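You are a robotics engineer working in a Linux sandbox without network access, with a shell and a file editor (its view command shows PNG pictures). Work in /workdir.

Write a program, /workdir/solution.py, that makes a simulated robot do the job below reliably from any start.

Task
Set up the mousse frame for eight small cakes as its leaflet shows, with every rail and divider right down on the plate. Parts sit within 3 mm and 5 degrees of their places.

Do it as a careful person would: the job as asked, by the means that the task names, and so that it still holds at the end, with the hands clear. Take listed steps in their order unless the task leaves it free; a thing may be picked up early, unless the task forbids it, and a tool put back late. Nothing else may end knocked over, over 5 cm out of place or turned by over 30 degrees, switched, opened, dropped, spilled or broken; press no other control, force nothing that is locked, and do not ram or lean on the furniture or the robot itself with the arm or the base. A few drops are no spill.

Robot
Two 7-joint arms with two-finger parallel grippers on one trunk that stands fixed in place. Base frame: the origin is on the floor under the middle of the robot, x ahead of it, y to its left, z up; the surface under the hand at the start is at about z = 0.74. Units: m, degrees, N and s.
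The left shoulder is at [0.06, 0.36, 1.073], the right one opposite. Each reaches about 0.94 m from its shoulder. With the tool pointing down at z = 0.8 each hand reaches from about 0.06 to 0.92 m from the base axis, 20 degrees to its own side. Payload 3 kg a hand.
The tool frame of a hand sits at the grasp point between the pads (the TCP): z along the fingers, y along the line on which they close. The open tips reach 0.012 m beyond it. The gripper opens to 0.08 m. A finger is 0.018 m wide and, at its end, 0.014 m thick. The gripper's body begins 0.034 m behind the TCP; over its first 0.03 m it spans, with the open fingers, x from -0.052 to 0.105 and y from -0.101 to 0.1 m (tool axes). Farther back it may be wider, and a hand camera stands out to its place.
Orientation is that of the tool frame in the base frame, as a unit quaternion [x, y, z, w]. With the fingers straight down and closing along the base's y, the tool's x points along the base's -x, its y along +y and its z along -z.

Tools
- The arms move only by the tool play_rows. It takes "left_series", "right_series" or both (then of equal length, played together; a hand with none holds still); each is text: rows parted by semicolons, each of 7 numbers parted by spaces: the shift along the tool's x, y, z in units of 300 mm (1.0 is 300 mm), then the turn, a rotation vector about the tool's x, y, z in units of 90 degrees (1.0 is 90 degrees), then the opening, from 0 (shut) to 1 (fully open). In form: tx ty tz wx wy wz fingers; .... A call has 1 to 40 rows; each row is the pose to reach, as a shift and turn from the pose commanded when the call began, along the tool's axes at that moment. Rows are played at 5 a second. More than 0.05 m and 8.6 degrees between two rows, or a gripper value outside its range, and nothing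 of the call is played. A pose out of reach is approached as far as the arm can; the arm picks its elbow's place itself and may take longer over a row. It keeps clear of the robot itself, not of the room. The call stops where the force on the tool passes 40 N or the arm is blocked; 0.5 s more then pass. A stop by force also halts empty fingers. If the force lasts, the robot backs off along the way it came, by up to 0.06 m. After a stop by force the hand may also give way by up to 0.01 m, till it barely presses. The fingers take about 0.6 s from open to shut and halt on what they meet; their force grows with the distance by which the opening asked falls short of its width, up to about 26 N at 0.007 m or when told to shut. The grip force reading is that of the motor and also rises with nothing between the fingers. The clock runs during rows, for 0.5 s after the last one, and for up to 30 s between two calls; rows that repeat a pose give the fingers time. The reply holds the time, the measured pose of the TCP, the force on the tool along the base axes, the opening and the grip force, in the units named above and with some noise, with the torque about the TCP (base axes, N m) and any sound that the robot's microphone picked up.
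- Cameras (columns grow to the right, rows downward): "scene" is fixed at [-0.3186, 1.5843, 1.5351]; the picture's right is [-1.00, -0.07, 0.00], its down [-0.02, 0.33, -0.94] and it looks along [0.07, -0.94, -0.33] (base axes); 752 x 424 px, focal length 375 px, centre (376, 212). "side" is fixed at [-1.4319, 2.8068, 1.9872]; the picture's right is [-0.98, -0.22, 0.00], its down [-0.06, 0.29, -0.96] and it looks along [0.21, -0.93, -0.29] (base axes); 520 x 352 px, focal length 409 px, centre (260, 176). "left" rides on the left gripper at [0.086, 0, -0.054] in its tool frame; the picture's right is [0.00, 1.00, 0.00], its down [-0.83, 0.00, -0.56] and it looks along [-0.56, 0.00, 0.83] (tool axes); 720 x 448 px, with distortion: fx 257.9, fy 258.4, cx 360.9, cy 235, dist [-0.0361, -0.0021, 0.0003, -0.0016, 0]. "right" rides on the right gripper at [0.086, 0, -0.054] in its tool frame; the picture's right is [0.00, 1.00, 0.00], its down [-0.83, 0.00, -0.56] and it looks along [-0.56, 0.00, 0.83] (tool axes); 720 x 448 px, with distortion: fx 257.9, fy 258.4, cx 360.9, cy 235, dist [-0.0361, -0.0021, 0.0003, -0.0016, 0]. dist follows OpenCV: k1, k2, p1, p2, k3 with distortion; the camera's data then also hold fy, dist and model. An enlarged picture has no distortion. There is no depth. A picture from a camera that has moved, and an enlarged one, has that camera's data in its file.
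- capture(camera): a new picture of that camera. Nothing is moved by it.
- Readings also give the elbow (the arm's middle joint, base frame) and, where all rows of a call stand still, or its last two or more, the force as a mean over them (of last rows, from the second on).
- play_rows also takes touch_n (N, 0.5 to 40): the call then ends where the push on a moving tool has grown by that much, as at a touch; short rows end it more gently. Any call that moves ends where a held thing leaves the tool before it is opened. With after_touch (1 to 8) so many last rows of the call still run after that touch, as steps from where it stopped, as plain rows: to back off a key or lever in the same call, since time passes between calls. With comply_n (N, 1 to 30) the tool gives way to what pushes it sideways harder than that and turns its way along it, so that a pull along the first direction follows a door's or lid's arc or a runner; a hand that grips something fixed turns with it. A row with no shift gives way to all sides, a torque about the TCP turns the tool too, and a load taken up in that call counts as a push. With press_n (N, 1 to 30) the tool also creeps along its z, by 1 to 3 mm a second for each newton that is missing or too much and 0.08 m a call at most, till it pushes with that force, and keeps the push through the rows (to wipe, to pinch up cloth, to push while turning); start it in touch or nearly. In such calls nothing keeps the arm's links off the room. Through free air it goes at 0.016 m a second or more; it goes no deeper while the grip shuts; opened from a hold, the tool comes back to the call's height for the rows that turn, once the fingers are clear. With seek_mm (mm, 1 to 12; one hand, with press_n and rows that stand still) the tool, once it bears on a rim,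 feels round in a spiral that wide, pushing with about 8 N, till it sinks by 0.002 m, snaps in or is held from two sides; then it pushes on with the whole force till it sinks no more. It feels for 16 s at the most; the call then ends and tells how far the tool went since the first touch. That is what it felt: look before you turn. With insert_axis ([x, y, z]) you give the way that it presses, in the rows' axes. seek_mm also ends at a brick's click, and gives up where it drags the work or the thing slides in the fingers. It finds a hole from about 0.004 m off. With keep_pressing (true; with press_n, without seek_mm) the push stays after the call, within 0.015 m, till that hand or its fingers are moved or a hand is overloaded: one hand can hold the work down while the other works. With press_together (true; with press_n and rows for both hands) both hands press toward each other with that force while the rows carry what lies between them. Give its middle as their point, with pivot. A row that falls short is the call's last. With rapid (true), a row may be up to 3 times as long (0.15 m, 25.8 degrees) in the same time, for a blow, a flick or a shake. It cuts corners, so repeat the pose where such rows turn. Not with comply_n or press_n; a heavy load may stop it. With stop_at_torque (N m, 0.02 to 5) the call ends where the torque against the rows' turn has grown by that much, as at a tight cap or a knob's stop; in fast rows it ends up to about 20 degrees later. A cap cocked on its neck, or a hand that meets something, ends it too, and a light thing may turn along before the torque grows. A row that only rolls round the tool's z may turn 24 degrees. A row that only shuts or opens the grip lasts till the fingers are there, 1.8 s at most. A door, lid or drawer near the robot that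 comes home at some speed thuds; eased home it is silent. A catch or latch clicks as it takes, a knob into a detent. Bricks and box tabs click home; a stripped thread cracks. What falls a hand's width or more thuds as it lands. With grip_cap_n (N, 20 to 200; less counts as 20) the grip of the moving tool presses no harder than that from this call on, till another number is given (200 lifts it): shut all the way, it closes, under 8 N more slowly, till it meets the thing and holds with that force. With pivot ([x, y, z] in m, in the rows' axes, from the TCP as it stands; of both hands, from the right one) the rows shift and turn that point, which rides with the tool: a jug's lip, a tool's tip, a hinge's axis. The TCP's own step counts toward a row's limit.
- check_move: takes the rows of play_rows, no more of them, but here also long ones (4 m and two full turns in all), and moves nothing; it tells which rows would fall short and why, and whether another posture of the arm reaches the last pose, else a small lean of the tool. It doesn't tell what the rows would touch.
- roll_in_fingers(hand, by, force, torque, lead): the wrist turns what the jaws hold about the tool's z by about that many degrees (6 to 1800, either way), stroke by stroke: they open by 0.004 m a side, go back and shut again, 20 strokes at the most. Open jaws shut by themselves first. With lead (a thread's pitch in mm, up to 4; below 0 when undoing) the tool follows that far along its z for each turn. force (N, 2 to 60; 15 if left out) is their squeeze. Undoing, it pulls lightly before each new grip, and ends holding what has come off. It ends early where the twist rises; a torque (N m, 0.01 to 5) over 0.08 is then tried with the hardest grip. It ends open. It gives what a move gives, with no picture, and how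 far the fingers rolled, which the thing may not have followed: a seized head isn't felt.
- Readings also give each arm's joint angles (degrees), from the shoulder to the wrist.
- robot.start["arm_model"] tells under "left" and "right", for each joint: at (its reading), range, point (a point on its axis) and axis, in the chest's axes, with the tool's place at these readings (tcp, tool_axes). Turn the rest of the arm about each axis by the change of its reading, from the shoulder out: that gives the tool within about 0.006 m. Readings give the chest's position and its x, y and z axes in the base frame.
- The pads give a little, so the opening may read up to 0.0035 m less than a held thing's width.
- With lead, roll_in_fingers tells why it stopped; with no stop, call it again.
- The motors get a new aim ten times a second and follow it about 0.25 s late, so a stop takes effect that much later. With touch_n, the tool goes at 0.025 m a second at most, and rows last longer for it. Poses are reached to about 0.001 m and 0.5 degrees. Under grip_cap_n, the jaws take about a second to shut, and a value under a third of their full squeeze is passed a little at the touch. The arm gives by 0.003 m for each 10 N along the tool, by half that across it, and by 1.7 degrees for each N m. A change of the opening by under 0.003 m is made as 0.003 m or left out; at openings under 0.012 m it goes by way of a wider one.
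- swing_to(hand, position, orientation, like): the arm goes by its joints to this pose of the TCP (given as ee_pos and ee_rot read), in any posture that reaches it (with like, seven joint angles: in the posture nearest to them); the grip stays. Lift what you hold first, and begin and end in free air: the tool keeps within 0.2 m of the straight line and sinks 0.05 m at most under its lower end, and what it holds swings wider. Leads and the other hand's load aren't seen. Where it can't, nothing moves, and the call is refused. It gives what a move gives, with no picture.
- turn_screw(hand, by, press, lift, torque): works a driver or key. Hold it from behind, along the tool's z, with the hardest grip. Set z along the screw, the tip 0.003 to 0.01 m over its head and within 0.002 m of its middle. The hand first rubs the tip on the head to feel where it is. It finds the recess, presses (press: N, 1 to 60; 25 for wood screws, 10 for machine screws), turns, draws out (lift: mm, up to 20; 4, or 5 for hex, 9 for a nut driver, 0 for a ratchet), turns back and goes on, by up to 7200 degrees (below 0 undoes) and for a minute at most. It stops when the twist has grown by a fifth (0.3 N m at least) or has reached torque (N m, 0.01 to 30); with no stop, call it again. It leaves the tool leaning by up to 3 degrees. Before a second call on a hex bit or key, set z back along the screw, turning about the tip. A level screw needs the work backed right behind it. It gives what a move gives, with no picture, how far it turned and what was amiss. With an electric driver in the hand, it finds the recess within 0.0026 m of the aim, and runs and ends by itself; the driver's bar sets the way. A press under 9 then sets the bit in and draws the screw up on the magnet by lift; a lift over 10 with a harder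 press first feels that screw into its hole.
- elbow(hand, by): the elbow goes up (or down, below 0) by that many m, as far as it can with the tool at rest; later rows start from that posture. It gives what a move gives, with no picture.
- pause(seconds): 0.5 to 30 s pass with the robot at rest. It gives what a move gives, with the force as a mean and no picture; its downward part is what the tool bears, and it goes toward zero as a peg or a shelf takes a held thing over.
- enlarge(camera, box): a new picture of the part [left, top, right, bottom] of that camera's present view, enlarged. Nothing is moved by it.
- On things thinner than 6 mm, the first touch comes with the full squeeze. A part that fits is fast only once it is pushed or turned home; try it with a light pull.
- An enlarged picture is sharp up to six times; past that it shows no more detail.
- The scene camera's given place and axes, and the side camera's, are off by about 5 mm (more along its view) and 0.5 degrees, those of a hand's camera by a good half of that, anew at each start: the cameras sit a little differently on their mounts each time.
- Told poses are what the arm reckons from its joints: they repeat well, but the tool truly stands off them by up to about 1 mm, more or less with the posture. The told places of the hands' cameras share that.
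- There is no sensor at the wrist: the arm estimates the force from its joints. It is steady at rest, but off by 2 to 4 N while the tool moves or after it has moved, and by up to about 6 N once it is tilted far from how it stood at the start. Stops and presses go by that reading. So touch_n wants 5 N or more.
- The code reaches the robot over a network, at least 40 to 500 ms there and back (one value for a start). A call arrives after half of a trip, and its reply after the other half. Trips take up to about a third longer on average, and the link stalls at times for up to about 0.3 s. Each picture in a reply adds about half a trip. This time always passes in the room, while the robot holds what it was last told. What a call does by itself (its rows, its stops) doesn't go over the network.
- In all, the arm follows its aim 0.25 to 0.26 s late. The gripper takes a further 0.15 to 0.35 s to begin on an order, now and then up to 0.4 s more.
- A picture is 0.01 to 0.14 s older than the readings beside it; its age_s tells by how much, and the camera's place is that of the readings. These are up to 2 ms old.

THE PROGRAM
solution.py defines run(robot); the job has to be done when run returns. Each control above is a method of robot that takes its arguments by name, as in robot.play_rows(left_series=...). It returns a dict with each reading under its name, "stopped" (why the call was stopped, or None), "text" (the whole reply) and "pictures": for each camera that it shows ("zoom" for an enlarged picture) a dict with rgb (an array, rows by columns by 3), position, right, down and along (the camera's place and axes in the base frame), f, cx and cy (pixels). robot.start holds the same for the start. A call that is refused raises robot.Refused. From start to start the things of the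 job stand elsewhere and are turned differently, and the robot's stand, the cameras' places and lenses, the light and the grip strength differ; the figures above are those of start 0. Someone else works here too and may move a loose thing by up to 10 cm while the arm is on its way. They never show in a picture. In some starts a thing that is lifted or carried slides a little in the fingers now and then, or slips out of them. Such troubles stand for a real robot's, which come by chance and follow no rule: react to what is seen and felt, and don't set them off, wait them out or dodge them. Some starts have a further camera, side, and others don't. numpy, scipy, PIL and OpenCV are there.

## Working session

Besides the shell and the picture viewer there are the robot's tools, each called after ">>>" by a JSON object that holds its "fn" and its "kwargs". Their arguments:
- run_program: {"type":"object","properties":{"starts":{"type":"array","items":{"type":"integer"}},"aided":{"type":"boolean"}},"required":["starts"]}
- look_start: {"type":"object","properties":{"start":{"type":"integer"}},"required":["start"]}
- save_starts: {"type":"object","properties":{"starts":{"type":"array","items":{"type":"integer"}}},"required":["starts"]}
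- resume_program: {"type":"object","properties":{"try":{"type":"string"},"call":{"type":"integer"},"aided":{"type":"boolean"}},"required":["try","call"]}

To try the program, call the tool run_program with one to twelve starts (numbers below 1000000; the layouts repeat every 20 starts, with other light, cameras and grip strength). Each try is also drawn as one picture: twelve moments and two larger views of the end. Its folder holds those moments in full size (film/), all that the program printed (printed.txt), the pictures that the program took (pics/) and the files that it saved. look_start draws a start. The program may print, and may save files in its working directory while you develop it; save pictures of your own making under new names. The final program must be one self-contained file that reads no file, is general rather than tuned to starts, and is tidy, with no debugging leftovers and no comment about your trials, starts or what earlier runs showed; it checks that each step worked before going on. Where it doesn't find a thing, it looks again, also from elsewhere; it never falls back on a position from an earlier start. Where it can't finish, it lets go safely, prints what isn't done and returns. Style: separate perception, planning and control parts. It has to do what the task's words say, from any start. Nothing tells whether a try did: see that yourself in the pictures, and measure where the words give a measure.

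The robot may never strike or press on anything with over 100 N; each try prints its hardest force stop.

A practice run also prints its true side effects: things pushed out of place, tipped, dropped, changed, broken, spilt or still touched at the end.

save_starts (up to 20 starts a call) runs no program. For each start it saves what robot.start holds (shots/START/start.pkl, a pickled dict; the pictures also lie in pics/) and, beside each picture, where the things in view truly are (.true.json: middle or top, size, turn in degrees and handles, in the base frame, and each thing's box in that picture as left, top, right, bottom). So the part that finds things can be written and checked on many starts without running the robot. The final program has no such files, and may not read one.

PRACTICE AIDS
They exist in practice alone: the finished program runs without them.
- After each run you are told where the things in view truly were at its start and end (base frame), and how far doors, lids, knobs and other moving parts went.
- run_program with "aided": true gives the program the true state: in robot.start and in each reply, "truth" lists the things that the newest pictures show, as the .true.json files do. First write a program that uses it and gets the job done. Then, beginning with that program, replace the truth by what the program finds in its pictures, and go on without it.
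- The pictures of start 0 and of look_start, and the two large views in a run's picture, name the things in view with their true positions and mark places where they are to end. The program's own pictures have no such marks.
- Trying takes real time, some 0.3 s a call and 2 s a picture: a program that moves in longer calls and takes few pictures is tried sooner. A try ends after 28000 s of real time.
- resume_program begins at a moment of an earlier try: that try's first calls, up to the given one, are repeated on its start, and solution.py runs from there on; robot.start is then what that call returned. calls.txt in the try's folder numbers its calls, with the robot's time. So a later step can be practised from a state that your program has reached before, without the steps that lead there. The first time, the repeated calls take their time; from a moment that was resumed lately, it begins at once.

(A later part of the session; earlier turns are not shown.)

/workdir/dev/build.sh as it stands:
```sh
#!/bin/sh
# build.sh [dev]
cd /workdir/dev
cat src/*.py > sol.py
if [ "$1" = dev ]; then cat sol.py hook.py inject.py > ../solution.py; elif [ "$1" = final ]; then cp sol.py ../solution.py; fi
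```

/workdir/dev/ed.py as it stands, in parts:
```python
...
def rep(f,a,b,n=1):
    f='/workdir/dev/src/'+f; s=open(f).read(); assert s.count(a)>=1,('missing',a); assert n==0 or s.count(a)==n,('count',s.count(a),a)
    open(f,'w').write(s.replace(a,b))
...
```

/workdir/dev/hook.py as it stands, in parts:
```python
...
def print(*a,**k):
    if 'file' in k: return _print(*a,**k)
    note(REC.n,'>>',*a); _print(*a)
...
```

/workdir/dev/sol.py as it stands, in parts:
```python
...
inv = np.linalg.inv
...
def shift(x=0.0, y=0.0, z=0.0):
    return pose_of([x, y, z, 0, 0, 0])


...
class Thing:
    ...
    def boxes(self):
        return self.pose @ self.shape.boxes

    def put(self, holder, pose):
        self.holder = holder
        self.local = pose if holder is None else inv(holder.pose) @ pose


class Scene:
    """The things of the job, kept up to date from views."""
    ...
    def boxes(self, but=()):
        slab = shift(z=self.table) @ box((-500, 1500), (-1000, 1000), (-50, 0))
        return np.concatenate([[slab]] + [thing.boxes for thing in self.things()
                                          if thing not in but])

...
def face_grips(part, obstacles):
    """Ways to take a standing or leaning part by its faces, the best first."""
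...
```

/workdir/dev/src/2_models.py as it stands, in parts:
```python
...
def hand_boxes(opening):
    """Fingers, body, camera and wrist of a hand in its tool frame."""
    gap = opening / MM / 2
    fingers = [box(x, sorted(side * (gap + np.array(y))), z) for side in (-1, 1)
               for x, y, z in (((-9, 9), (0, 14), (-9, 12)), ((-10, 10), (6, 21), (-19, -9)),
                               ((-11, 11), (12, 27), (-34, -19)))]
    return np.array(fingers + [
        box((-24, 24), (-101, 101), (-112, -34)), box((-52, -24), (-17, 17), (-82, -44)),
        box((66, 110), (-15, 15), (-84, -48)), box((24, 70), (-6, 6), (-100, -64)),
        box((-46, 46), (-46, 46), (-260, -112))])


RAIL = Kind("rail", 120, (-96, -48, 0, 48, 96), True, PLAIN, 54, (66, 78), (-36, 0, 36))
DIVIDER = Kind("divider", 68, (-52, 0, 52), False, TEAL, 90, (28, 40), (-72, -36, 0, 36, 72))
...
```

```bash
cd /workdir/dev; cat src/6_control.py src/7_job.py
```

```text
# ----------------------------------------------------------------------------
# Control
# ----------------------------------------------------------------------------

class Setback(Exception):
    """A step didn't work; the job takes stock and tries again."""


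class Unfinished(Exception):
    """The job can't go on."""


class Arm:
    """One arm with its gripper and camera."""

    def __init__(self, robot, side):
        self.robot, self.side = robot, side
        self.sign = 1 if side == "left" else -1
        self.opening = OPEN
        self._read(robot.start)
        self.camera = Camera(robot.start["pictures"][side], self.pose)

    def _read(self, reply):
        self.pose = shift(*reply[self.side + "_ee_pos"])
        self.pose[:3, :3] = Rotation.from_quat(reply[self.side + "_ee_rot"]).as_matrix()
        self.gap = reply[self.side + "_finger_gap"]

    def _series(self, poses):
        rows = [[*step_of(inv(self.pose) @ pose) / np.repeat([0.3, 90 * DEG], 3),
                 self.opening / OPEN] for pose in poses]
        text = "; ".join(" ".join(f"{value:.5f}" for value in row) for row in rows)
        return {self.side + "_series": text}

    @property
    def boxes(self):
        return self.pose @ hand_boxes(self.gap)

    def reaches(self, *corners):
        poses = sweep(self.pose, corners, self.sign, 0.15, 25 * DEG)
        reply = self.robot.check_move(**self._series(poses))
        return "fall short" not in reply["text"]

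    def play(self, poses, **options):
        """Runs through the poses. Gives the reason if the arm was stopped."""
        for first in range(0, len(poses), 20):
            reply = self.robot.play_rows(**self._series(poses[first:first + 20]), **options)
            self._read(reply)
            if reply["stopped"]:
                return reply["stopped"]
        return None

    def move(self, *corners, step=0.04, **options):
        return self.play(sweep(self.pose, corners, self.sign, step), **options)

    def settle(self, goal):
        """Takes out what is left over after a move."""
        for _ in range(3):
            miss = np.abs(step_of(inv(goal) @ self.pose))
            if (miss < spread_of(0.3, 0.25, 0.6, 0.3, 0.2, 0.15)).all():
                return None
            stopped = self.move(goal)
            if stopped:
                return stopped
        return None

    def set_fingers(self, opening, **options):
        self.opening = opening
        self.play([self.pose], **options)

    def picture(self, around=None):
        """A picture, enlarged round some points if they are given."""
        if around is None:
            return self.robot.capture(camera=self.side)["pictures"][self.side]
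        lens = self.robot.start["pictures"][self.side]
        height, width = lens["rgb"].shape[:2]
        seen = carried(inv(self.pose @ self.camera.mount), around)
        pixels = seen[:, :2] / seen[:, 2:] * lens["f"] + [lens["cx"], lens["cy"]]
        corners = np.clip([pixels.min(0) - 8, pixels.max(0) + 8], 0, [width, height])
        reply = self.robot.enlarge(camera=self.side, box=[int(v) for v in corners.ravel()])
        return reply["pictures"]["zoom"]


# ----------------------------------------------------------------------------
# The job
# ----------------------------------------------------------------------------

ATTEMPTS = 8
GRIP_FORCE = 20
TOUCH_FORCE = 8
PRESS_FORCE = 12


class Job:
    def __init__(self, robot):
        self.left, self.right = Arm(robot, "left"), Arm(robot, "right")
        self.scene = Scene()
        self.seats, self.filled = [], {}

    def other(self, arm):
        return self.right if arm is self.left else self.left

    def arms_for(self, thing):
        """Both arms, first the one on the thing's side of the plate."""
        beside = thing.pose[1, 3] - np.clip(self.scene.plate.pose[1, 3], -0.1, 0.1)
        on_left = beside > 0 if abs(beside) > 0.1 else thing.kind is RAIL
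        return (self.left, self.right) if on_left else (self.right, self.left)

    # Moving

    def outline(self, arm, opening=None):
        """The boxes of a hand and of what it holds, in its tool frame."""
        hand = hand_boxes(max(arm.gap, arm.opening) if opening is None else opening)
        return np.concatenate([hand] + [part.local @ part.shape.boxes
                                        for part in self.scene.held_by(arm)])

    def obstacles(self, arm):
        return self.scene.boxes(but=self.scene.held_by(arm))

    def check(self, arm, stopped=None):
        """Raises a setback if the hand has lost its part or was stopped."""
        for part in self.scene.held_by(arm):
            if arm.gap < 1.5 * MM or "left the tool" in (stopped or ""):
                self.let_fall(part)
                raise Setback(f"the {part.kind.name} slipped out of the fingers")
        if stopped:
            raise Setback(f"the {arm.side} arm was stopped")

    def let_fall(self, part):
        """Notes that a part is loose, somewhere under where it was."""
        part.put(None, shift(z=self.scene.table + 20 * MM - part.pose[2, 3]) @ levelled(part.pose))

    def travel(self, arm, goal, opening=None):
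        """Goes to a pose by a clear way. Tells whether there was one."""
        boxes = self.outline(arm, None if opening is None else max(opening, arm.gap))
        corners = plan_route(arm.pose, goal, arm.sign, boxes, self.obstacles(arm))
        if corners is None or not arm.reaches(*corners):
            return False
        other = self.other(arm)
        path = along_path(sweep(arm.pose, corners, arm.sign, 0.03), boxes)
        if not self.scene.held_by(other) and clearance(path, other.boxes) < 0.03:
            self.park(other)
        if opening is not None:
            arm.opening = opening
        self.check(arm, arm.move(*corners, step=0.03 if self.scene.held_by(arm) else 0.045))
        return True

    def park(self, arm):
        goal = shift(0.38, 0.42 * arm.sign, self.scene.table + 0.32) @ DOWN
        self.check(arm, arm.move(raised(arm.pose, goal[2, 3] - 0.08), goal))

    # Looking

    def look(self, arm, around=None):
        hands = np.concatenate([self.left.boxes, self.right.boxes])
        return View(arm.picture(around), arm.camera, hands)

    def go_to_one_of(self, arm, poses):
        """Takes the empty hand to the first of these poses that is free and in reach."""
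        return any(clearance(pose @ hand_boxes(OPEN), self.obstacles(arm)) > 0.025
                   and self.travel(arm, pose, OPEN) for pose in poses)

    def views_of(self, arm, target, stations):
        """A view from each station: aim to the side, heading, elevation and distance."""
        for aside, heading, elevation, distance in stations:
            poses = [viewpoint(arm.camera, target + Y * aside, heading * share, lower, farther)
                     for share, lower, farther in (
                         (1, elevation, distance), (0.7, elevation - 10, distance + 0.02),
                         (0.4, elevation - 20, distance + 0.06))]
            if self.go_to_one_of(arm, poses):
                yield self.look(arm)

    def overviews(self, arm):
        """Views over the table, beginning on the arm's own side."""
        for x, y in ((0.5, 0.2), (0.42, 0.0), (0.64, 0.16), (0.42, 0.36), (0.6, -0.1)):
            target = np.array([x, y * arm.sign, self.scene.table])
            yield from self.views_of(arm, target, [(0, 0, 86, 0.39)])

    def seek(self, arm, stand, name):
        """Looks over the table until the plate or a rack is found."""
        for view in self.overviews(arm):
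            if self.scene.update_stand(stand, [view]):
                return view
        raise Unfinished(f"the {name} can't be found")

    def calibrate(self, arm, views):
        """Views the plate from several sides to learn how the camera sits on the hand."""
        scene, sign = self.scene, arm.sign
        stations = [(0.1 * sign, 0, 84, 0.24), (0, -70 * sign, 62, 0.21), (-0.1 * sign, 0, 84, 0.24),
                    (0, 45 * sign, 62, 0.21), (0, 0, 48, 0.21)]
        for _ in range(3):
            views += self.views_of(arm, scene.plate.pose[:3, 3], stations)
            sightings = [(view, scene.find_stand(scene.plate, [view], tilt=1)) for view in views]
            sightings = [sighting for sighting in sightings if sighting[1] is not None]
            if len(sightings) >= 4:
                pose, disagreement = calibrate(*zip(*sightings))
                if disagreement < 5:
                    scene.plate.put(None, pose)
                    scene.table = pose[2, 3]
                    return
                arm.camera.correction = np.eye(4)
            views = [self.seek(arm, scene.plate, "plate")]
        raise Unfinished(f"the {arm.side} camera's views of the plate don't agree")

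    def survey(self):
        scene = self.scene
        views = {arm: list(itertools.islice(self.overviews(arm), 1))
                 for arm in (self.left, self.right)}
        if not any(scene.update_stand(scene.plate, seen) for seen in views.values()):
            self.seek(self.left, scene.plate, "plate")
        scene.update_leaflets(views[self.left] + views[self.right])
        for arm, kind in ((self.right, DIVIDER), (self.left, RAIL)):
            if not scene.update_stand(scene.racks[kind], views[arm]):
                self.seek(arm, scene.racks[kind], f"rack of {kind.name}s")
        for arm, kind in ((self.right, DIVIDER), (self.left, RAIL)):
            self.calibrate(arm, list(views[arm]))
            scene.update_stand(scene.racks[kind], views[arm])

    def watch(self, arm, seat):
        """Brings an idle hand to where its camera sees a seat from the side."""
        plate = self.scene.plate.pose
        poses = watch_points(arm.camera, arm.sign, plate @ seat.local, plate)
        there = any(norm(pose[:3, 3] - arm.pose[:3, 3]) < 0.015 for pose in poses)
        if not (there or self.go_to_one_of(arm, poses)):
            raise Setback("there is no free place to watch from")

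    def views_of_seat(self, arm, seat):
        """The working hand's view and an enlarged one from the side, tied by the plate."""
        scene, watcher = self.scene, self.other(arm)
        self.watch(watcher, seat)
        own = self.look(arm)
        if not scene.update_plate([own]):
            if not scene.update_plate([self.look(watcher)]):
                self.seek(watcher, scene.plate, "plate")
            raise Setback("the plate was not where it had been")
        space = np.array(list(itertools.product((-0.135, 0.135), (-0.08, 0.08), (0, 0.12))))
        side = self.look(watcher, carried(scene.plate.pose, space))
        scene.tie(side)
        return [own, side]

    def find_again(self, part):
        """Looks from three sides for a loose part, farther and farther afield."""
        scene = self.scene
        centre = part.pose[:3, 3].copy()
        for attempt, (aside, distance) in enumerate(((0, 0.22), (0, 0.3), (0.12, 0.3), (-0.12, 0.3))):
            arm = self.arms_for(part)[0]
            inward = -12 * arm.sign + 15 * (attempt % 2)
            stations = [(aside, inward + 48, 58, distance), (aside, inward - 48, 58, distance),
                        (aside, inward, 82, distance)]
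            views = list(self.views_of(arm, centre, stations))[::-1]
            if len(views) >= 2:
                scene.take_stock(views)
                if scene.update_loose(part, views, distance + abs(aside)):
                    return
        raise Unfinished(f"a {part.kind.name} that got away can't be found")

    # Taking

    def fetch(self, kind):
        """Gets a part of this kind into a hand, upright and held by its faces."""
        scene = self.scene
        parts = [part for part in scene.parts if part.kind is kind]
        for part in parts:
            if isinstance(part.holder, Arm):
                return part
        racked = sorted(scene.held_by(scene.racks[kind]),
                        key=lambda part: norm(part.pose[:3, 3] - scene.plate.pose[:3, 3]))
        loose = [part for part in parts if part.holder is None]
        for part in loose + racked:
            if part.holder is None:
                self.find_again(part)
            if self.pick_up(part):
                return part
        raise Setback(f"no {kind.name} can be gripped")

    def pick_up(self, part):
        """Tries the possible grips on a part. Tells whether one was in reach."""
        obstacles = self.scene.boxes(but=[part])
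        for grips in (face_grips, edge_grips):
            grips = list(itertools.islice(grips(part, obstacles), 12))
            options = [(rank / 4 + 2 * order + self.awkwardness(arm, grip, part), order, rank)
                       for order, arm in enumerate(self.arms_for(part))
                       for rank, grip in enumerate(grips)]
            for _, order, rank in sorted(options)[:10]:
                arm, grip = self.arms_for(part)[order], grips[rank]
                above = grip.pose @ shift(z=-0.05)
                if arm.reaches(above, grip.pose) and self.travel(arm, above, max(grip.opening, SLIT)):
                    self.grasp(arm, part, grip)
                    return True
        return False

    def awkwardness(self, arm, grip, part):
        cost = strain(grip.pose, arm.sign) ** 2
        if not grip.by_faces and (grip.pose[:3, 1] @ part.pose[:3, 2]) * arm.sign > 0:
            cost += 6
        return cost

    def grasp(self, arm, part, grip):
        """From just over a part: checks that it is there, grips it and lifts it."""
        scene, grip_on_part = self.scene, inv(part.pose) @ grip.pose
        before, view = part.pose, self.look(arm)
        if part.holder is None:
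            seen = scene.update_part(part, [view], spread_of(1.5, 1.5, 1, 1, 0.3, 0.6))
        else:
            seen = (scene.update_stand(part.holder, [view])
                    and scene.update_part(part, [view], spread_of(2, 1, 0.3, 1, 0.1, 0.4)))
        if not seen:
            self.lose_track(arm, part)
        if not alike(part.pose, before, 12 * MM):
            raise Setback(f"the {part.kind.name} was not where it had been")
        goal = part.pose @ grip_on_part
        arm.opening = grip.opening
        self.check(arm, arm.move(goal @ shift(z=-0.034)))
        arm.move(goal @ shift(z=0 if grip.by_faces else 1.5 * MM), step=0.01, touch_n=TOUCH_FORCE)
        short = (inv(arm.pose) @ goal)[2, 3]
        if short < (8 * MM if grip.by_faces else 2.5 * MM):
            arm.set_fingers(0, grip_cap_n=GRIP_FORCE if grip.by_faces else 200)
        width = 4 * MM if grip.by_faces else 40 * MM
        if not width - 3.6 * MM < arm.gap - 0.0 < width + 2 * MM or arm.gap < 1.5 * MM:
            arm.set_fingers(grip.opening)
            arm.move(arm.pose @ shift(z=-0.06))
            part.put(None, part.pose)
            raise Setback(f"the fingers missed the {part.kind.name}")
        part.put(arm, arm.pose @ shift(z=short) @ inv(grip_on_part))
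        part.local = centred_in_fingers(part.local, grip.by_faces)
        lift = scene.table + FRAME_TOP + CARRY_GAP - lowest(part.boxes)
        self.check(arm, arm.move(shift(z=max(lift, 0.03)) @ arm.pose, step=0.02))
        if not grip.by_faces:
            self.hand_over(arm, part)

    def lose_track(self, arm, part):
        """A part isn't where it was thought to be: its rack has moved, or it is loose."""
        rack = part.holder
        if rack is not None:
            before = rack.pose
            self.seek(arm, rack, f"rack of {part.kind.name}s")
            if alike(rack.pose, before):
                part.put(None, part.pose)
        raise Setback(f"the {part.kind.name} was not where it had been")

    def hand_over(self, giver, part):
        """Passes a part that is pinched across its width to the other hand's face grip."""
        taker = self.other(giver)
        self.park(taker)
        poses = sorted(handover_poses(part, self.scene.table),
                       key=lambda pose: round(strain(pose, giver.sign)))
        if not any(clearance(pose @ self.outline(giver), self.obstacles(giver)) > 0.045
                   and self.travel(giver, pose) for pose in poses):
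            raise Setback("there is no room to pass the part from hand to hand")
        if not self.scene.update_held(part, [self.look(giver)]):
            raise Setback(f"the {part.kind.name} isn't seen in the fingers")
        grip = min(taking_grips(part, giver.pose), key=lambda grip: strain(grip.pose, taker.sign))
        taker.opening = grip.opening
        self.check(taker, taker.move(grip.pose @ shift(z=-0.12), grip.pose @ shift(z=-0.04)))
        self.check(taker, taker.move(grip.pose, step=0.015))
        taker.set_fingers(0, grip_cap_n=GRIP_FORCE)
        if taker.gap < 1.5 * MM:
            taker.set_fingers(grip.opening)
            taker.move(grip.pose @ shift(z=-0.12))
            self.check(giver)
            raise Setback(f"the fingers missed the {part.kind.name}")
        part.put(taker, part.pose)
        part.local = centred_in_fingers(part.local, True)
        giver.set_fingers(60 * MM)
        self.check(giver, giver.move(giver.pose @ shift(z=-0.1)))
        self.park(giver)

    # Setting down

    def carry(self, part, target):
        """Brings a held part over a place, turned as it is to stand there."""
        arm = part.holder
        lift = shift(z=self.scene.table + FRAME_TOP + CARRY_GAP + 20 * MM - target[2, 3])
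        tools = [lift @ target @ turn(z=half_turn) @ inv(part.local) for half_turn in (0, np.pi)]

        def cost(tool):
            cramped = clearance(tool @ hand_boxes(SLIT), self.obstacles(arm)) < 2 * MM
            return strain(tool, arm.sign) + 3 * cramped

        return any(self.travel(arm, tool) for tool in sorted(tools, key=cost))

    def let_down(self, part, target, entry):
        """Lowers a part onto its place as far as the fingers can follow, and lets go.

        entry is the height over that place at which the part may first touch.
        """
        arm = part.holder
        goal = same_way(target, part.pose) @ inv(part.local)
        release = release_height(goal, self.obstacles(arm))
        start = shift(z=max(entry, release) + 4 * MM) @ goal
        self.check(arm, arm.move(start, step=0.02) or arm.settle(start))
        arm.move(shift(z=release - 0.5 * MM) @ goal, step=0.006, touch_n=TOUCH_FORCE)
        self.check(arm)
        if arm.pose[2, 3] - goal[2, 3] > max(release + 2.5 * MM, entry - 5 * MM):
            self.check(arm, arm.move(shift(z=0.025) @ start, step=0.02))
            raise Setback(f"the {part.kind.name} didn't go in")
        arm.set_fingers(6.5 * MM)
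        arm.set_fingers(SLIT + 4 * MM)
        part.put(None, target)
        self.check(arm, arm.move(raised(arm.pose, self.scene.table + 0.14), step=0.025))

    def insert(self, part, seat):
        scene, arm = self.scene, part.holder
        for _ in range(3):
            if not self.carry(part, scene.plate.pose @ seat.local):
                raise Setback(f"there is no way to the {seat.name}'s place")
            views = self.views_of_seat(arm, seat)
            if not scene.update_held(part, views):
                self.check(arm, arm.move(arm.pose))
                raise Setback(f"the {part.kind.name} isn't seen in the fingers")
            target = scene.plate.pose @ seat.local
            if alike(part.pose, shift(z=part.pose[2, 3] - target[2, 3]) @ target, 8 * MM, 4 * DEG):
                return self.let_down(part, target, 20 * MM if part.kind is RAIL else 40 * MM)
        raise Setback(f"the {part.kind.name} doesn't stay over its place")

    def press(self, arm, part, seat):
        """Pushes the higher end of a part down with a fingertip."""
        target = self.scene.plate.pose @ seat.local
        high_end = np.sign(same_way(part.pose, target)[2, 0])
        spot = target @ shift(high_end * (72 if part.kind is RAIL else 30) * MM, 0, 20 * MM + TIP)
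        tools = [spot @ turn(z=half_turn) @ DOWN @ shift(y=6 * MM) for half_turn in (0, np.pi)]
        tool = min(tools, key=lambda tool: strain(tool, arm.sign))
        above = shift(z=seating(part, target)[0] + 0.012) @ tool
        if self.travel(arm, shift(z=0.02) @ above, 0):
            self.check(arm, arm.move(above))
            arm.move(shift(z=-2 * MM) @ tool, step=0.006, touch_n=PRESS_FORCE)
            self.check(arm, arm.move(raised(arm.pose, self.scene.table + 0.14), step=0.025))

    def make_sure(self, arm, part, seat):
        """Checks that a part is right down in its seat, and presses it if it isn't."""
        scene = self.scene
        for presses_left in (2, 1, 0):
            views = self.views_of_seat(arm, seat)
            target = scene.plate.pose @ seat.local
            if not scene.update_set(part, views, target):
                break
            if is_seated(part, target):
                part.put(scene.plate, part.pose)
                return
            if presses_left and seating(part, target)[1]:
                self.press(arm, part, seat)
            else:
                break
        raise Setback(f"the {seat.name} isn't down in its place")

    def fill(self, seat):
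        for _ in range(ATTEMPTS):
            try:
                part = self.fetch(seat.kind)
                arm = part.holder
                self.insert(part, seat)
                self.make_sure(arm, part, seat)
                self.filled[part] = seat
                return
            except Setback as setback:
                print(f"{seat.name}: {setback}")
        raise Unfinished(f"the {seat.name} couldn't be set")

    def finish(self):
        for arm in (self.left, self.right):
            self.park(arm)

    def work(self):
        self.survey()
        self.seats = list(seats_in_order(self.scene))
        for seat in self.seats:
            self.fill(seat)


def run(robot):
    job = Job(robot)
    try:
        job.work()
        print("The frame is set up.")
    except (Unfinished, Setback, robot.Refused) as reason:
        print(f"Not done: {reason}.")
    job.finish()
```

```bash
cd /workdir/dev; cat hook.py inject.py ed.py tb.py logs.py sheet.py
```

```text
# ---- development only
import pickle, time, traceback
_notes=open('notes.txt','w')
def note(*a): print(*a,file=_notes,flush=True)
def F(a): return '['+' '.join('%.1f'%x for x in a)+']'
U=spread_of(1,1,1,1,1,1)
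class Recorder:
    def __init__(s, robot):
        s._r=robot; s.start=robot.start; s.Refused=robot.Refused; s._f=open('log.pkl','wb'); s.n=0; s.tag=None; s.truth=[]
        s._dump('start',{},robot.start)
    def _dump(s,name,kw,rep):
        rep=dict(rep); pics={}
        if rep.get('truth'): s.truth=rep['truth']
        for c,p in rep.get('pictures',{}).items():
            if c not in ('left','right','zoom'): continue
            p=dict(p); p['rgb']=cv2.imencode('.png',np.ascontiguousarray(p['rgb']))[1]; pics[c]=p
        rep['pictures']=pics
        pickle.dump((s.n,name,kw,rep,s.tag),s._f); s._f.flush()
    def __getattr__(s,name):
        f=getattr(s._r,name)
        def call(**kw):
            rep=f(**kw); s.n+=1; s._dump(name,kw,rep)
            if rep.get('stopped'): note('  %d stop'%s.n,rep['stopped'][:90])
            if name=='check_move' and 'fall short' in rep['text']: note('  %d'%s.n,rep['text'][:110])
            return rep
        return call
REC=None
def wrap(cls,name,after):
    f=getattr(cls,name)
    def g(self,*a,**k):
        r=f(self,*a,**k); after(self,r,*a,**k); return r
    setattr(cls,name,g)
_sup=support; LAST=[None]
def support(*a,**k):
    LAST[0]=_sup(*a,**k); return LAST[0]
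def S(): return '%.2f/%d'%LAST[0] if LAST[0] else '-'
def terr(part):
    c=[t for t in REC.truth if part.kind.name in t['name']]
    if not c: return ''
    t=min(c,key=lambda t:norm(t['centre']-part.pose[:3,3])); return 'T'+F((part.pose[:3,3]-t['centre'])*1000)+' tilt %d'%t['tilt']
wrap(Scene,'find_stand',lambda s,r,st,*a,**k: (r is None or LAST[0][0]<(0.58 if st is s.plate else 0.47)) and note('  %d stand'%REC.n,'plate' if st is s.plate else 'rack',r is not None,S()))
wrap(Scene,'update_leaflets',lambda s,r,*a: note('leaflets',[F([*(l.pose@shift(x=.0965))[:2,3]*100,yaw_of(l.pose)/DEG-90]) for l in s.leaflets]))
wrap(Scene,'update_held',lambda s,r,p,*a: note('  %d held'%REC.n,r,S(),F(step_of(same_way(p.local@turn(x=np.pi),np.eye(4)))/U),terr(p)))
wrap(Scene,'update_set',lambda s,r,p,v,seat: note('  %d set'%REC.n,r,S(),F(step_of(inv(seat)@same_way(p.pose,seat))/U),'h %.1f'%(seating(p,seat)[0]*1000),terr(p)))
wrap(Scene,'update_loose',lambda s,r,p,*a: note('  %d loose'%REC.n,r,S(),F(p.pose[:3,3]*1000),'yaw %.0f tilt %.0f'%(yaw_of(p.pose)/DEG,np.arccos(p.pose[2,2])/DEG),terr(p)))
wrap(Scene,'update_part',lambda s,r,p,*a: (not r or LAST[0][0]<.47) and note('  %d part'%REC.n,r,S(),terr(p)))
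wrap(Job,'calibrate',lambda s,r,arm,*a: note('cal',arm.side,F(step_of(arm.camera.correction)/U*[1,1,1,10,10,10]),'table %.4f'%s.scene.table))
wrap(Job,'press',lambda s,r,*a: note('  %d pressed'%REC.n))
_fill=Job.fill
def fill(s,seat): note(REC.n,seat.name); _fill(s,seat)
Job.fill=fill
_print=print
def print(*a,**k):
    if 'file' in k: return _print(*a,**k)
    note(REC.n,'>>',*a); _print(*a)
_run=run
def run(robot):
    global REC
    REC=Recorder(robot); t=time.process_time()
    try: _run(REC)
    except Exception: note(traceback.format_exc()); raise
    note('cpu %.0f'%(time.process_time()-t))
"""edit helper: rep(file, old, new); fn(file, name, new_text) replaces a def/class block"""
import re
def rep(f,a,b,n=1):
    f='/workdir/dev/src/'+f; s=open(f).read(); assert s.count(a)>=1,('missing',a); assert n==0 or s.count(a)==n,('count',s.count(a),a)
    open(f,'w').write(s.replace(a,b))
def fn(f,name,new):
    f='/workdir/dev/src/'+f; L=open(f).read().split('\n')
    I=[i for i,l in enumerate(L) if re.match(r'\s*(def|class) %s\b'%name,l)]; assert len(I)==1,(name,I)
    i=I[0]; ind=len(L[i])-len(L[i].lstrip()); j=i+1
    while j<len(L) and (not L[j].strip() or len(L[j])-len(L[j].lstrip())>ind): j+=1
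    while not L[j-1].strip(): j-=1
    if not new.strip():
        while j<len(L) and not L[j].strip(): j+=1
        L[i:j]=[]
    else: L[i:j]=new.strip('\n').split('\n')
    open(f,'w').write('\n'.join(L))
"""test bench helpers"""
import time, pickle, sys
from sol import *
from logs import load
def toolpose(rep,side):
    T=shift(*rep[side+'_ee_pos']); T[:3,:3]=Rotation.from_quat(rep[side+'_ee_rot']).as_matrix(); return T
class Log:
    def __init__(s,run):
        s.L=load('/workdir/runs/'+run,False); st=s.L[0][3]
        s.cam={k:Camera(st['pictures'][k],toolpose(st,k)) for k in ('left','right')}
        s.items=[]; gap={}
        for n,name,kw,rep,tag in s.L:
            for k in ('left','right'):
                if k+'_finger_gap' in rep: gap[k]=rep[k+'_finger_gap']
            if n:
                for k,p in rep['pictures'].items():
                    if k in gap: s.items.append(dict(n=n,tag=tag or '',side=k,pic=p,gap=gap[k],truth=rep.get('truth',[])))
    def get(s,tag,side=None): return [i for i in s.items if tag in i['tag'] and side in (None,i['side'])]
    def at(s,n): return [i for i in s.items if i['n']==n][0]
    def view(s,i):
        p=dict(i['pic']); p['rgb']=cv2.imdecode(p['rgb'],1); v=View(p,s.cam[i['side']],i['gap']); v.n=i['n']; return v
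def true(i,name): return [t for t in i['truth'] if name in t['name']]
def tpose(t,z=None,dy=0):
    c=list(t['centre']); c[2]=c[2] if z is None else z
    return shift(*c)@turn(z=(t['yaw']+dy)*DEG)
def err(pose,ref):
    r=inv(ref)@pose
    if r[0,0]<0: r=r@turn(z=np.pi)
    return step_of(r)/spread_of(1,1,1,1,1,1)
def fmt(a): return '['+' '.join('%5.1f'%x for x in a)+']'
def draw(v,items,sc=2,crop=None,gain=1.3,text=None):
    im=cv2.resize((v.rgb*gain).clip(0,255).astype(np.uint8)[:,:,::-1],None,fx=sc,fy=sc,interpolation=cv2.INTER_CUBIC)
    im=np.ascontiguousarray(im); allp=[]
    for shape,pose,boxes in items:
        S=v.visible(shape,pose,boxes); P=v.project(carried(pose,S[:,:3])); e=v.evidence(S,pose[None],2)[0]; allp.append(P)
        for p,q in zip(P,e):
            c=(p+0.5)*sc-0.5
            cv2.circle(im,(int(c[0]*16),int(c[1]*16)),int(16*1.1),(0,255,0) if q>0.45 else (255,0,255),-1,cv2.LINE_AA,4)
    if crop and sum(map(len,allp)):
        P=np.concatenate(allp); c=(P.min(0)+P.max(0))/2*sc; c=np.clip(c-np.array(crop)/2,0,np.array(im.shape[1::-1])-crop).astype(int)
        im=im[c[1]:c[1]+crop[1],c[0]:c[0]+crop[0]]
    elif crop: im=cv2.resize(im,crop)
    im=im[::-1,::-1].copy()
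    if text: cv2.putText(im,text,(5,20),0,0.6,(0,255,255),2)
    return im
def sheet(out,ims,cols):
    h=max(i.shape[0] for i in ims); w=max(i.shape[1] for i in ims); rows=(len(ims)+cols-1)//cols
    M=np.zeros((rows*h,cols*w,3),np.uint8)
    for k,im in enumerate(ims): M[k//cols*h:k//cols*h+im.shape[0],k%cols*w:k%cols*w+im.shape[1]]=im
    cv2.imwrite(out,M)
import pickle, cv2, numpy as np
def load(path, pics=True):
    out=[]
    with open(path+'/log.pkl','rb') as f:
        while True:
            try: n,name,kw,rep,tag=pickle.load(f)
            except EOFError: break
            if pics:
                for p in rep['pictures'].values(): p['rgb']=cv2.imdecode(p['rgb'],1)
            out.append((n,name,kw,rep,tag))
    return out
import sys, cv2, numpy as np
from logs import load
# usage: sheet.py out run cols scale pattern [first last]
out,run,cols,sc,pat=sys.argv[1],sys.argv[2],int(sys.argv[3]),float(sys.argv[4]),sys.argv[5]
L=load('../runs/'+run)
ims=[]
for n,name,kw,rep,tag in L:
    for c,p in rep['pictures'].items():
        if any(q in str(tag) for q in pat.split(',')) or pat=='all':
            im=p['rgb'][::-1,::-1,::-1].copy()
            im=cv2.resize(im,None,fx=sc,fy=sc,interpolation=cv2.INTER_AREA if sc<1 else cv2.INTER_CUBIC)
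            cv2.putText(im,'%d %s %s'%(n,c,tag),(5,20),0,0.6,(0,255,255),2); ims.append(im)
if len(sys.argv)>6: ims=ims[int(sys.argv[6]):int(sys.argv[7])]
h=max(i.shape[0] for i in ims); w=max(i.shape[1] for i in ims)
rows=(len(ims)+cols-1)//cols
M=np.zeros((rows*h,cols*w,3),np.uint8)
for k,im in enumerate(ims): M[k//cols*h:k//cols*h+im.shape[0],k%cols*w:k%cols*w+im.shape[1]]=im
cv2.imwrite(out,M); print(len(ims))
```

```bash
cd /workdir; ls; ls runs | tr '\n' ' '; echo; cat runs/009_start1/notes.txt; ls runs/009_start1; ls shots | tr '\n' ' '; du -sh runs; df -h . | tail -1
```

```text
dev
pics
runs
shots
solution.py
start0
002_start0 003_start0 004_start0 004_start1 004_start2 004_start3 005_start0 005_start10 005_start11 005_start3 005_start4 005_start5 005_start6 005_start7 005_start8 005_start9 006_start0 006_start10 006_start20 006_start23 006_start24 006_start3 006_start30 006_start4 007_start1 007_start12 007_start13 007_start15 007_start16 007_start17 007_start18 007_start2 008_start1 009_start1 
leaflets ['[79.3 7.1 -94.7]', '[76.3 -57.7 -90.0]']
cal right [2.4 2.4 -0.9 3.1 -0.2 -0.4] table 0.7399
cal left [1.8 -3.3 -0.9 -2.7 1.7 -1.1] table 0.7395
38 middle rail
  52 held True 0.65/298 [0.4 0.3 9.6 -0.1 0.0 0.2] T[-1.0 -0.5 0.2] tilt 0
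  57 stop stopped in row 5 (left hand): the force on the tool changed by as much as was asked; the c
  62 set True 0.62/457 [0.1 0.4 0.4 1.2 -0.0 -0.0] h 0.4 T[-0.8 -0.4 -0.4] tilt 0
62 outer rail
  74 held True 0.71/264 [-1.3 -0.1 8.4 -0.3 -0.4 0.2] T[-0.4 -0.7 -0.1] tilt 1
  84 set True 0.67/460 [-0.5 -0.1 0.3 0.8 -0.0 -0.1] h 0.4 T[-0.2 -0.8 -0.0] tilt 0
84 outer rail
  96 held True 0.69/295 [0.5 -0.2 1.5 -0.9 0.3 0.2] T[-0.4 -0.2 -0.0] tilt 0
  103 set True 0.62/419 [0.4 -0.0 0.2 0.5 0.0 -0.0] h 0.3 T[-0.6 -0.2 0.3] tilt 0
103 middle divider
  115 left hand would fall short: row 3, 4, 5 (row 3: joint 2, 4 at its end (1 is at the shoulder); short by 0.05 m 
  116 left hand would fall short: row 4, 5, 6 (row 4: joint 2, 4 at its end (1 is at the shoulder); short by 0.042 m
  117 left hand would fall short: row 5, 6 (row 5: joint 2, 4 at its end (1 is at the shoulder); short by 0.019 m an
  121 held True 0.79/182 [1.0 -0.3 8.4 0.1 0.7 0.1] T[1.0 -1.4 1.3] tilt 0
  131 set True 0.85/190 [-0.3 0.3 0.7 -0.2 -0.0 -0.3] h 0.8 T[1.2 -0.7 0.7] tilt 0
131 inner divider
  143 held True 0.73/158 [1.2 -0.4 7.3 0.2 -0.1 0.4] T[0.6 -0.6 1.0] tilt 0
  153 set True 0.85/171 [0.2 0.4 0.3 0.1 0.1 -0.1] h 0.4 T[1.4 -0.7 0.2] tilt 0
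153 inner divider
  165 held True 0.66/178 [0.8 -0.6 6.4 0.3 0.5 0.1] T[0.2 -0.4 1.4] tilt 0
  175 set True 0.81/195 [-0.0 0.0 0.6 -0.3 0.0 -0.1] h 0.7 T[1.2 -1.2 0.5] tilt 0
175 outer divider
  187 held True 0.70/161 [0.3 -0.7 10.7 0.2 -0.5 0.3] T[0.8 -1.0 -0.6] tilt 1
  197 set True 0.86/170 [-0.2 0.5 0.4 0.2 0.0 0.2] h 0.4 T[0.4 -0.4 0.3] tilt 0
197 outer divider
  209 held True 0.71/175 [0.3 -0.5 0.7 0.4 0.6 0.1] T[0.5 -0.7 0.8] tilt 0
  219 set True 0.86/194 [-0.5 -0.4 0.4 -0.3 -0.0 0.0] h 0.5 T[0.4 -0.5 0.0] tilt 0
219 >> The frame is set up.
cpu 34
calls.txt
film
film.png
log.pkl
notes.txt
pics
printed.txt
solution.py
0 1 10 11 12 13 14 15 16 17 18 19 2 3 4 5 6 7 8 9 809M	runs
/dev/vda        252G  2.3G   79G   3% /
```

View /workdir/start0/pics/000_right.png

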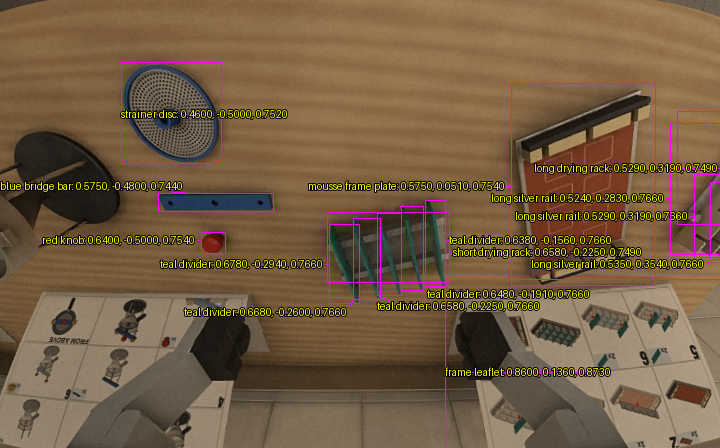

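```bash
cd /workdir/dev; python - <<'E'
from ed import *
rep('2_models.py',"((-10, 10), (6, 21), (-19, -9)),\n                               ((-11, 11), (12, 27), (-34, -19)))]","((-10, 10), (6, 21), (-20, -9)),\n                               ((-11, 11), (12, 27), (-34, -20)))]")
E
./build.sh dev; python - <<'E'
from sol import *
s=Scene(); s.plate.put(None,shift(.5,0,.74))
for k,y in ((RAIL,.3),(DIVIDER,-.3)): s.racks[k].put(None,shift(.5,y,.74))
for p in s.parts:
    g=next(face_grips(p,s.boxes(but=[p]))); print(p.kind.name,(inv(p.pose)@g.pose)[:3,3].round(4),g.opening)
E
```

```text
rail [0.    0.    0.002] 0.016
rail [0.    0.    0.002] 0.016
rail [0.    0.    0.002] 0.016
divider [0.    0.    0.002] 0.016
divider [0.    0.    0.002] 0.016
divider [0.    0.    0.002] 0.016
divider [0.    0.    0.002] 0.016
divider [0.    0.    0.002] 0.016
```

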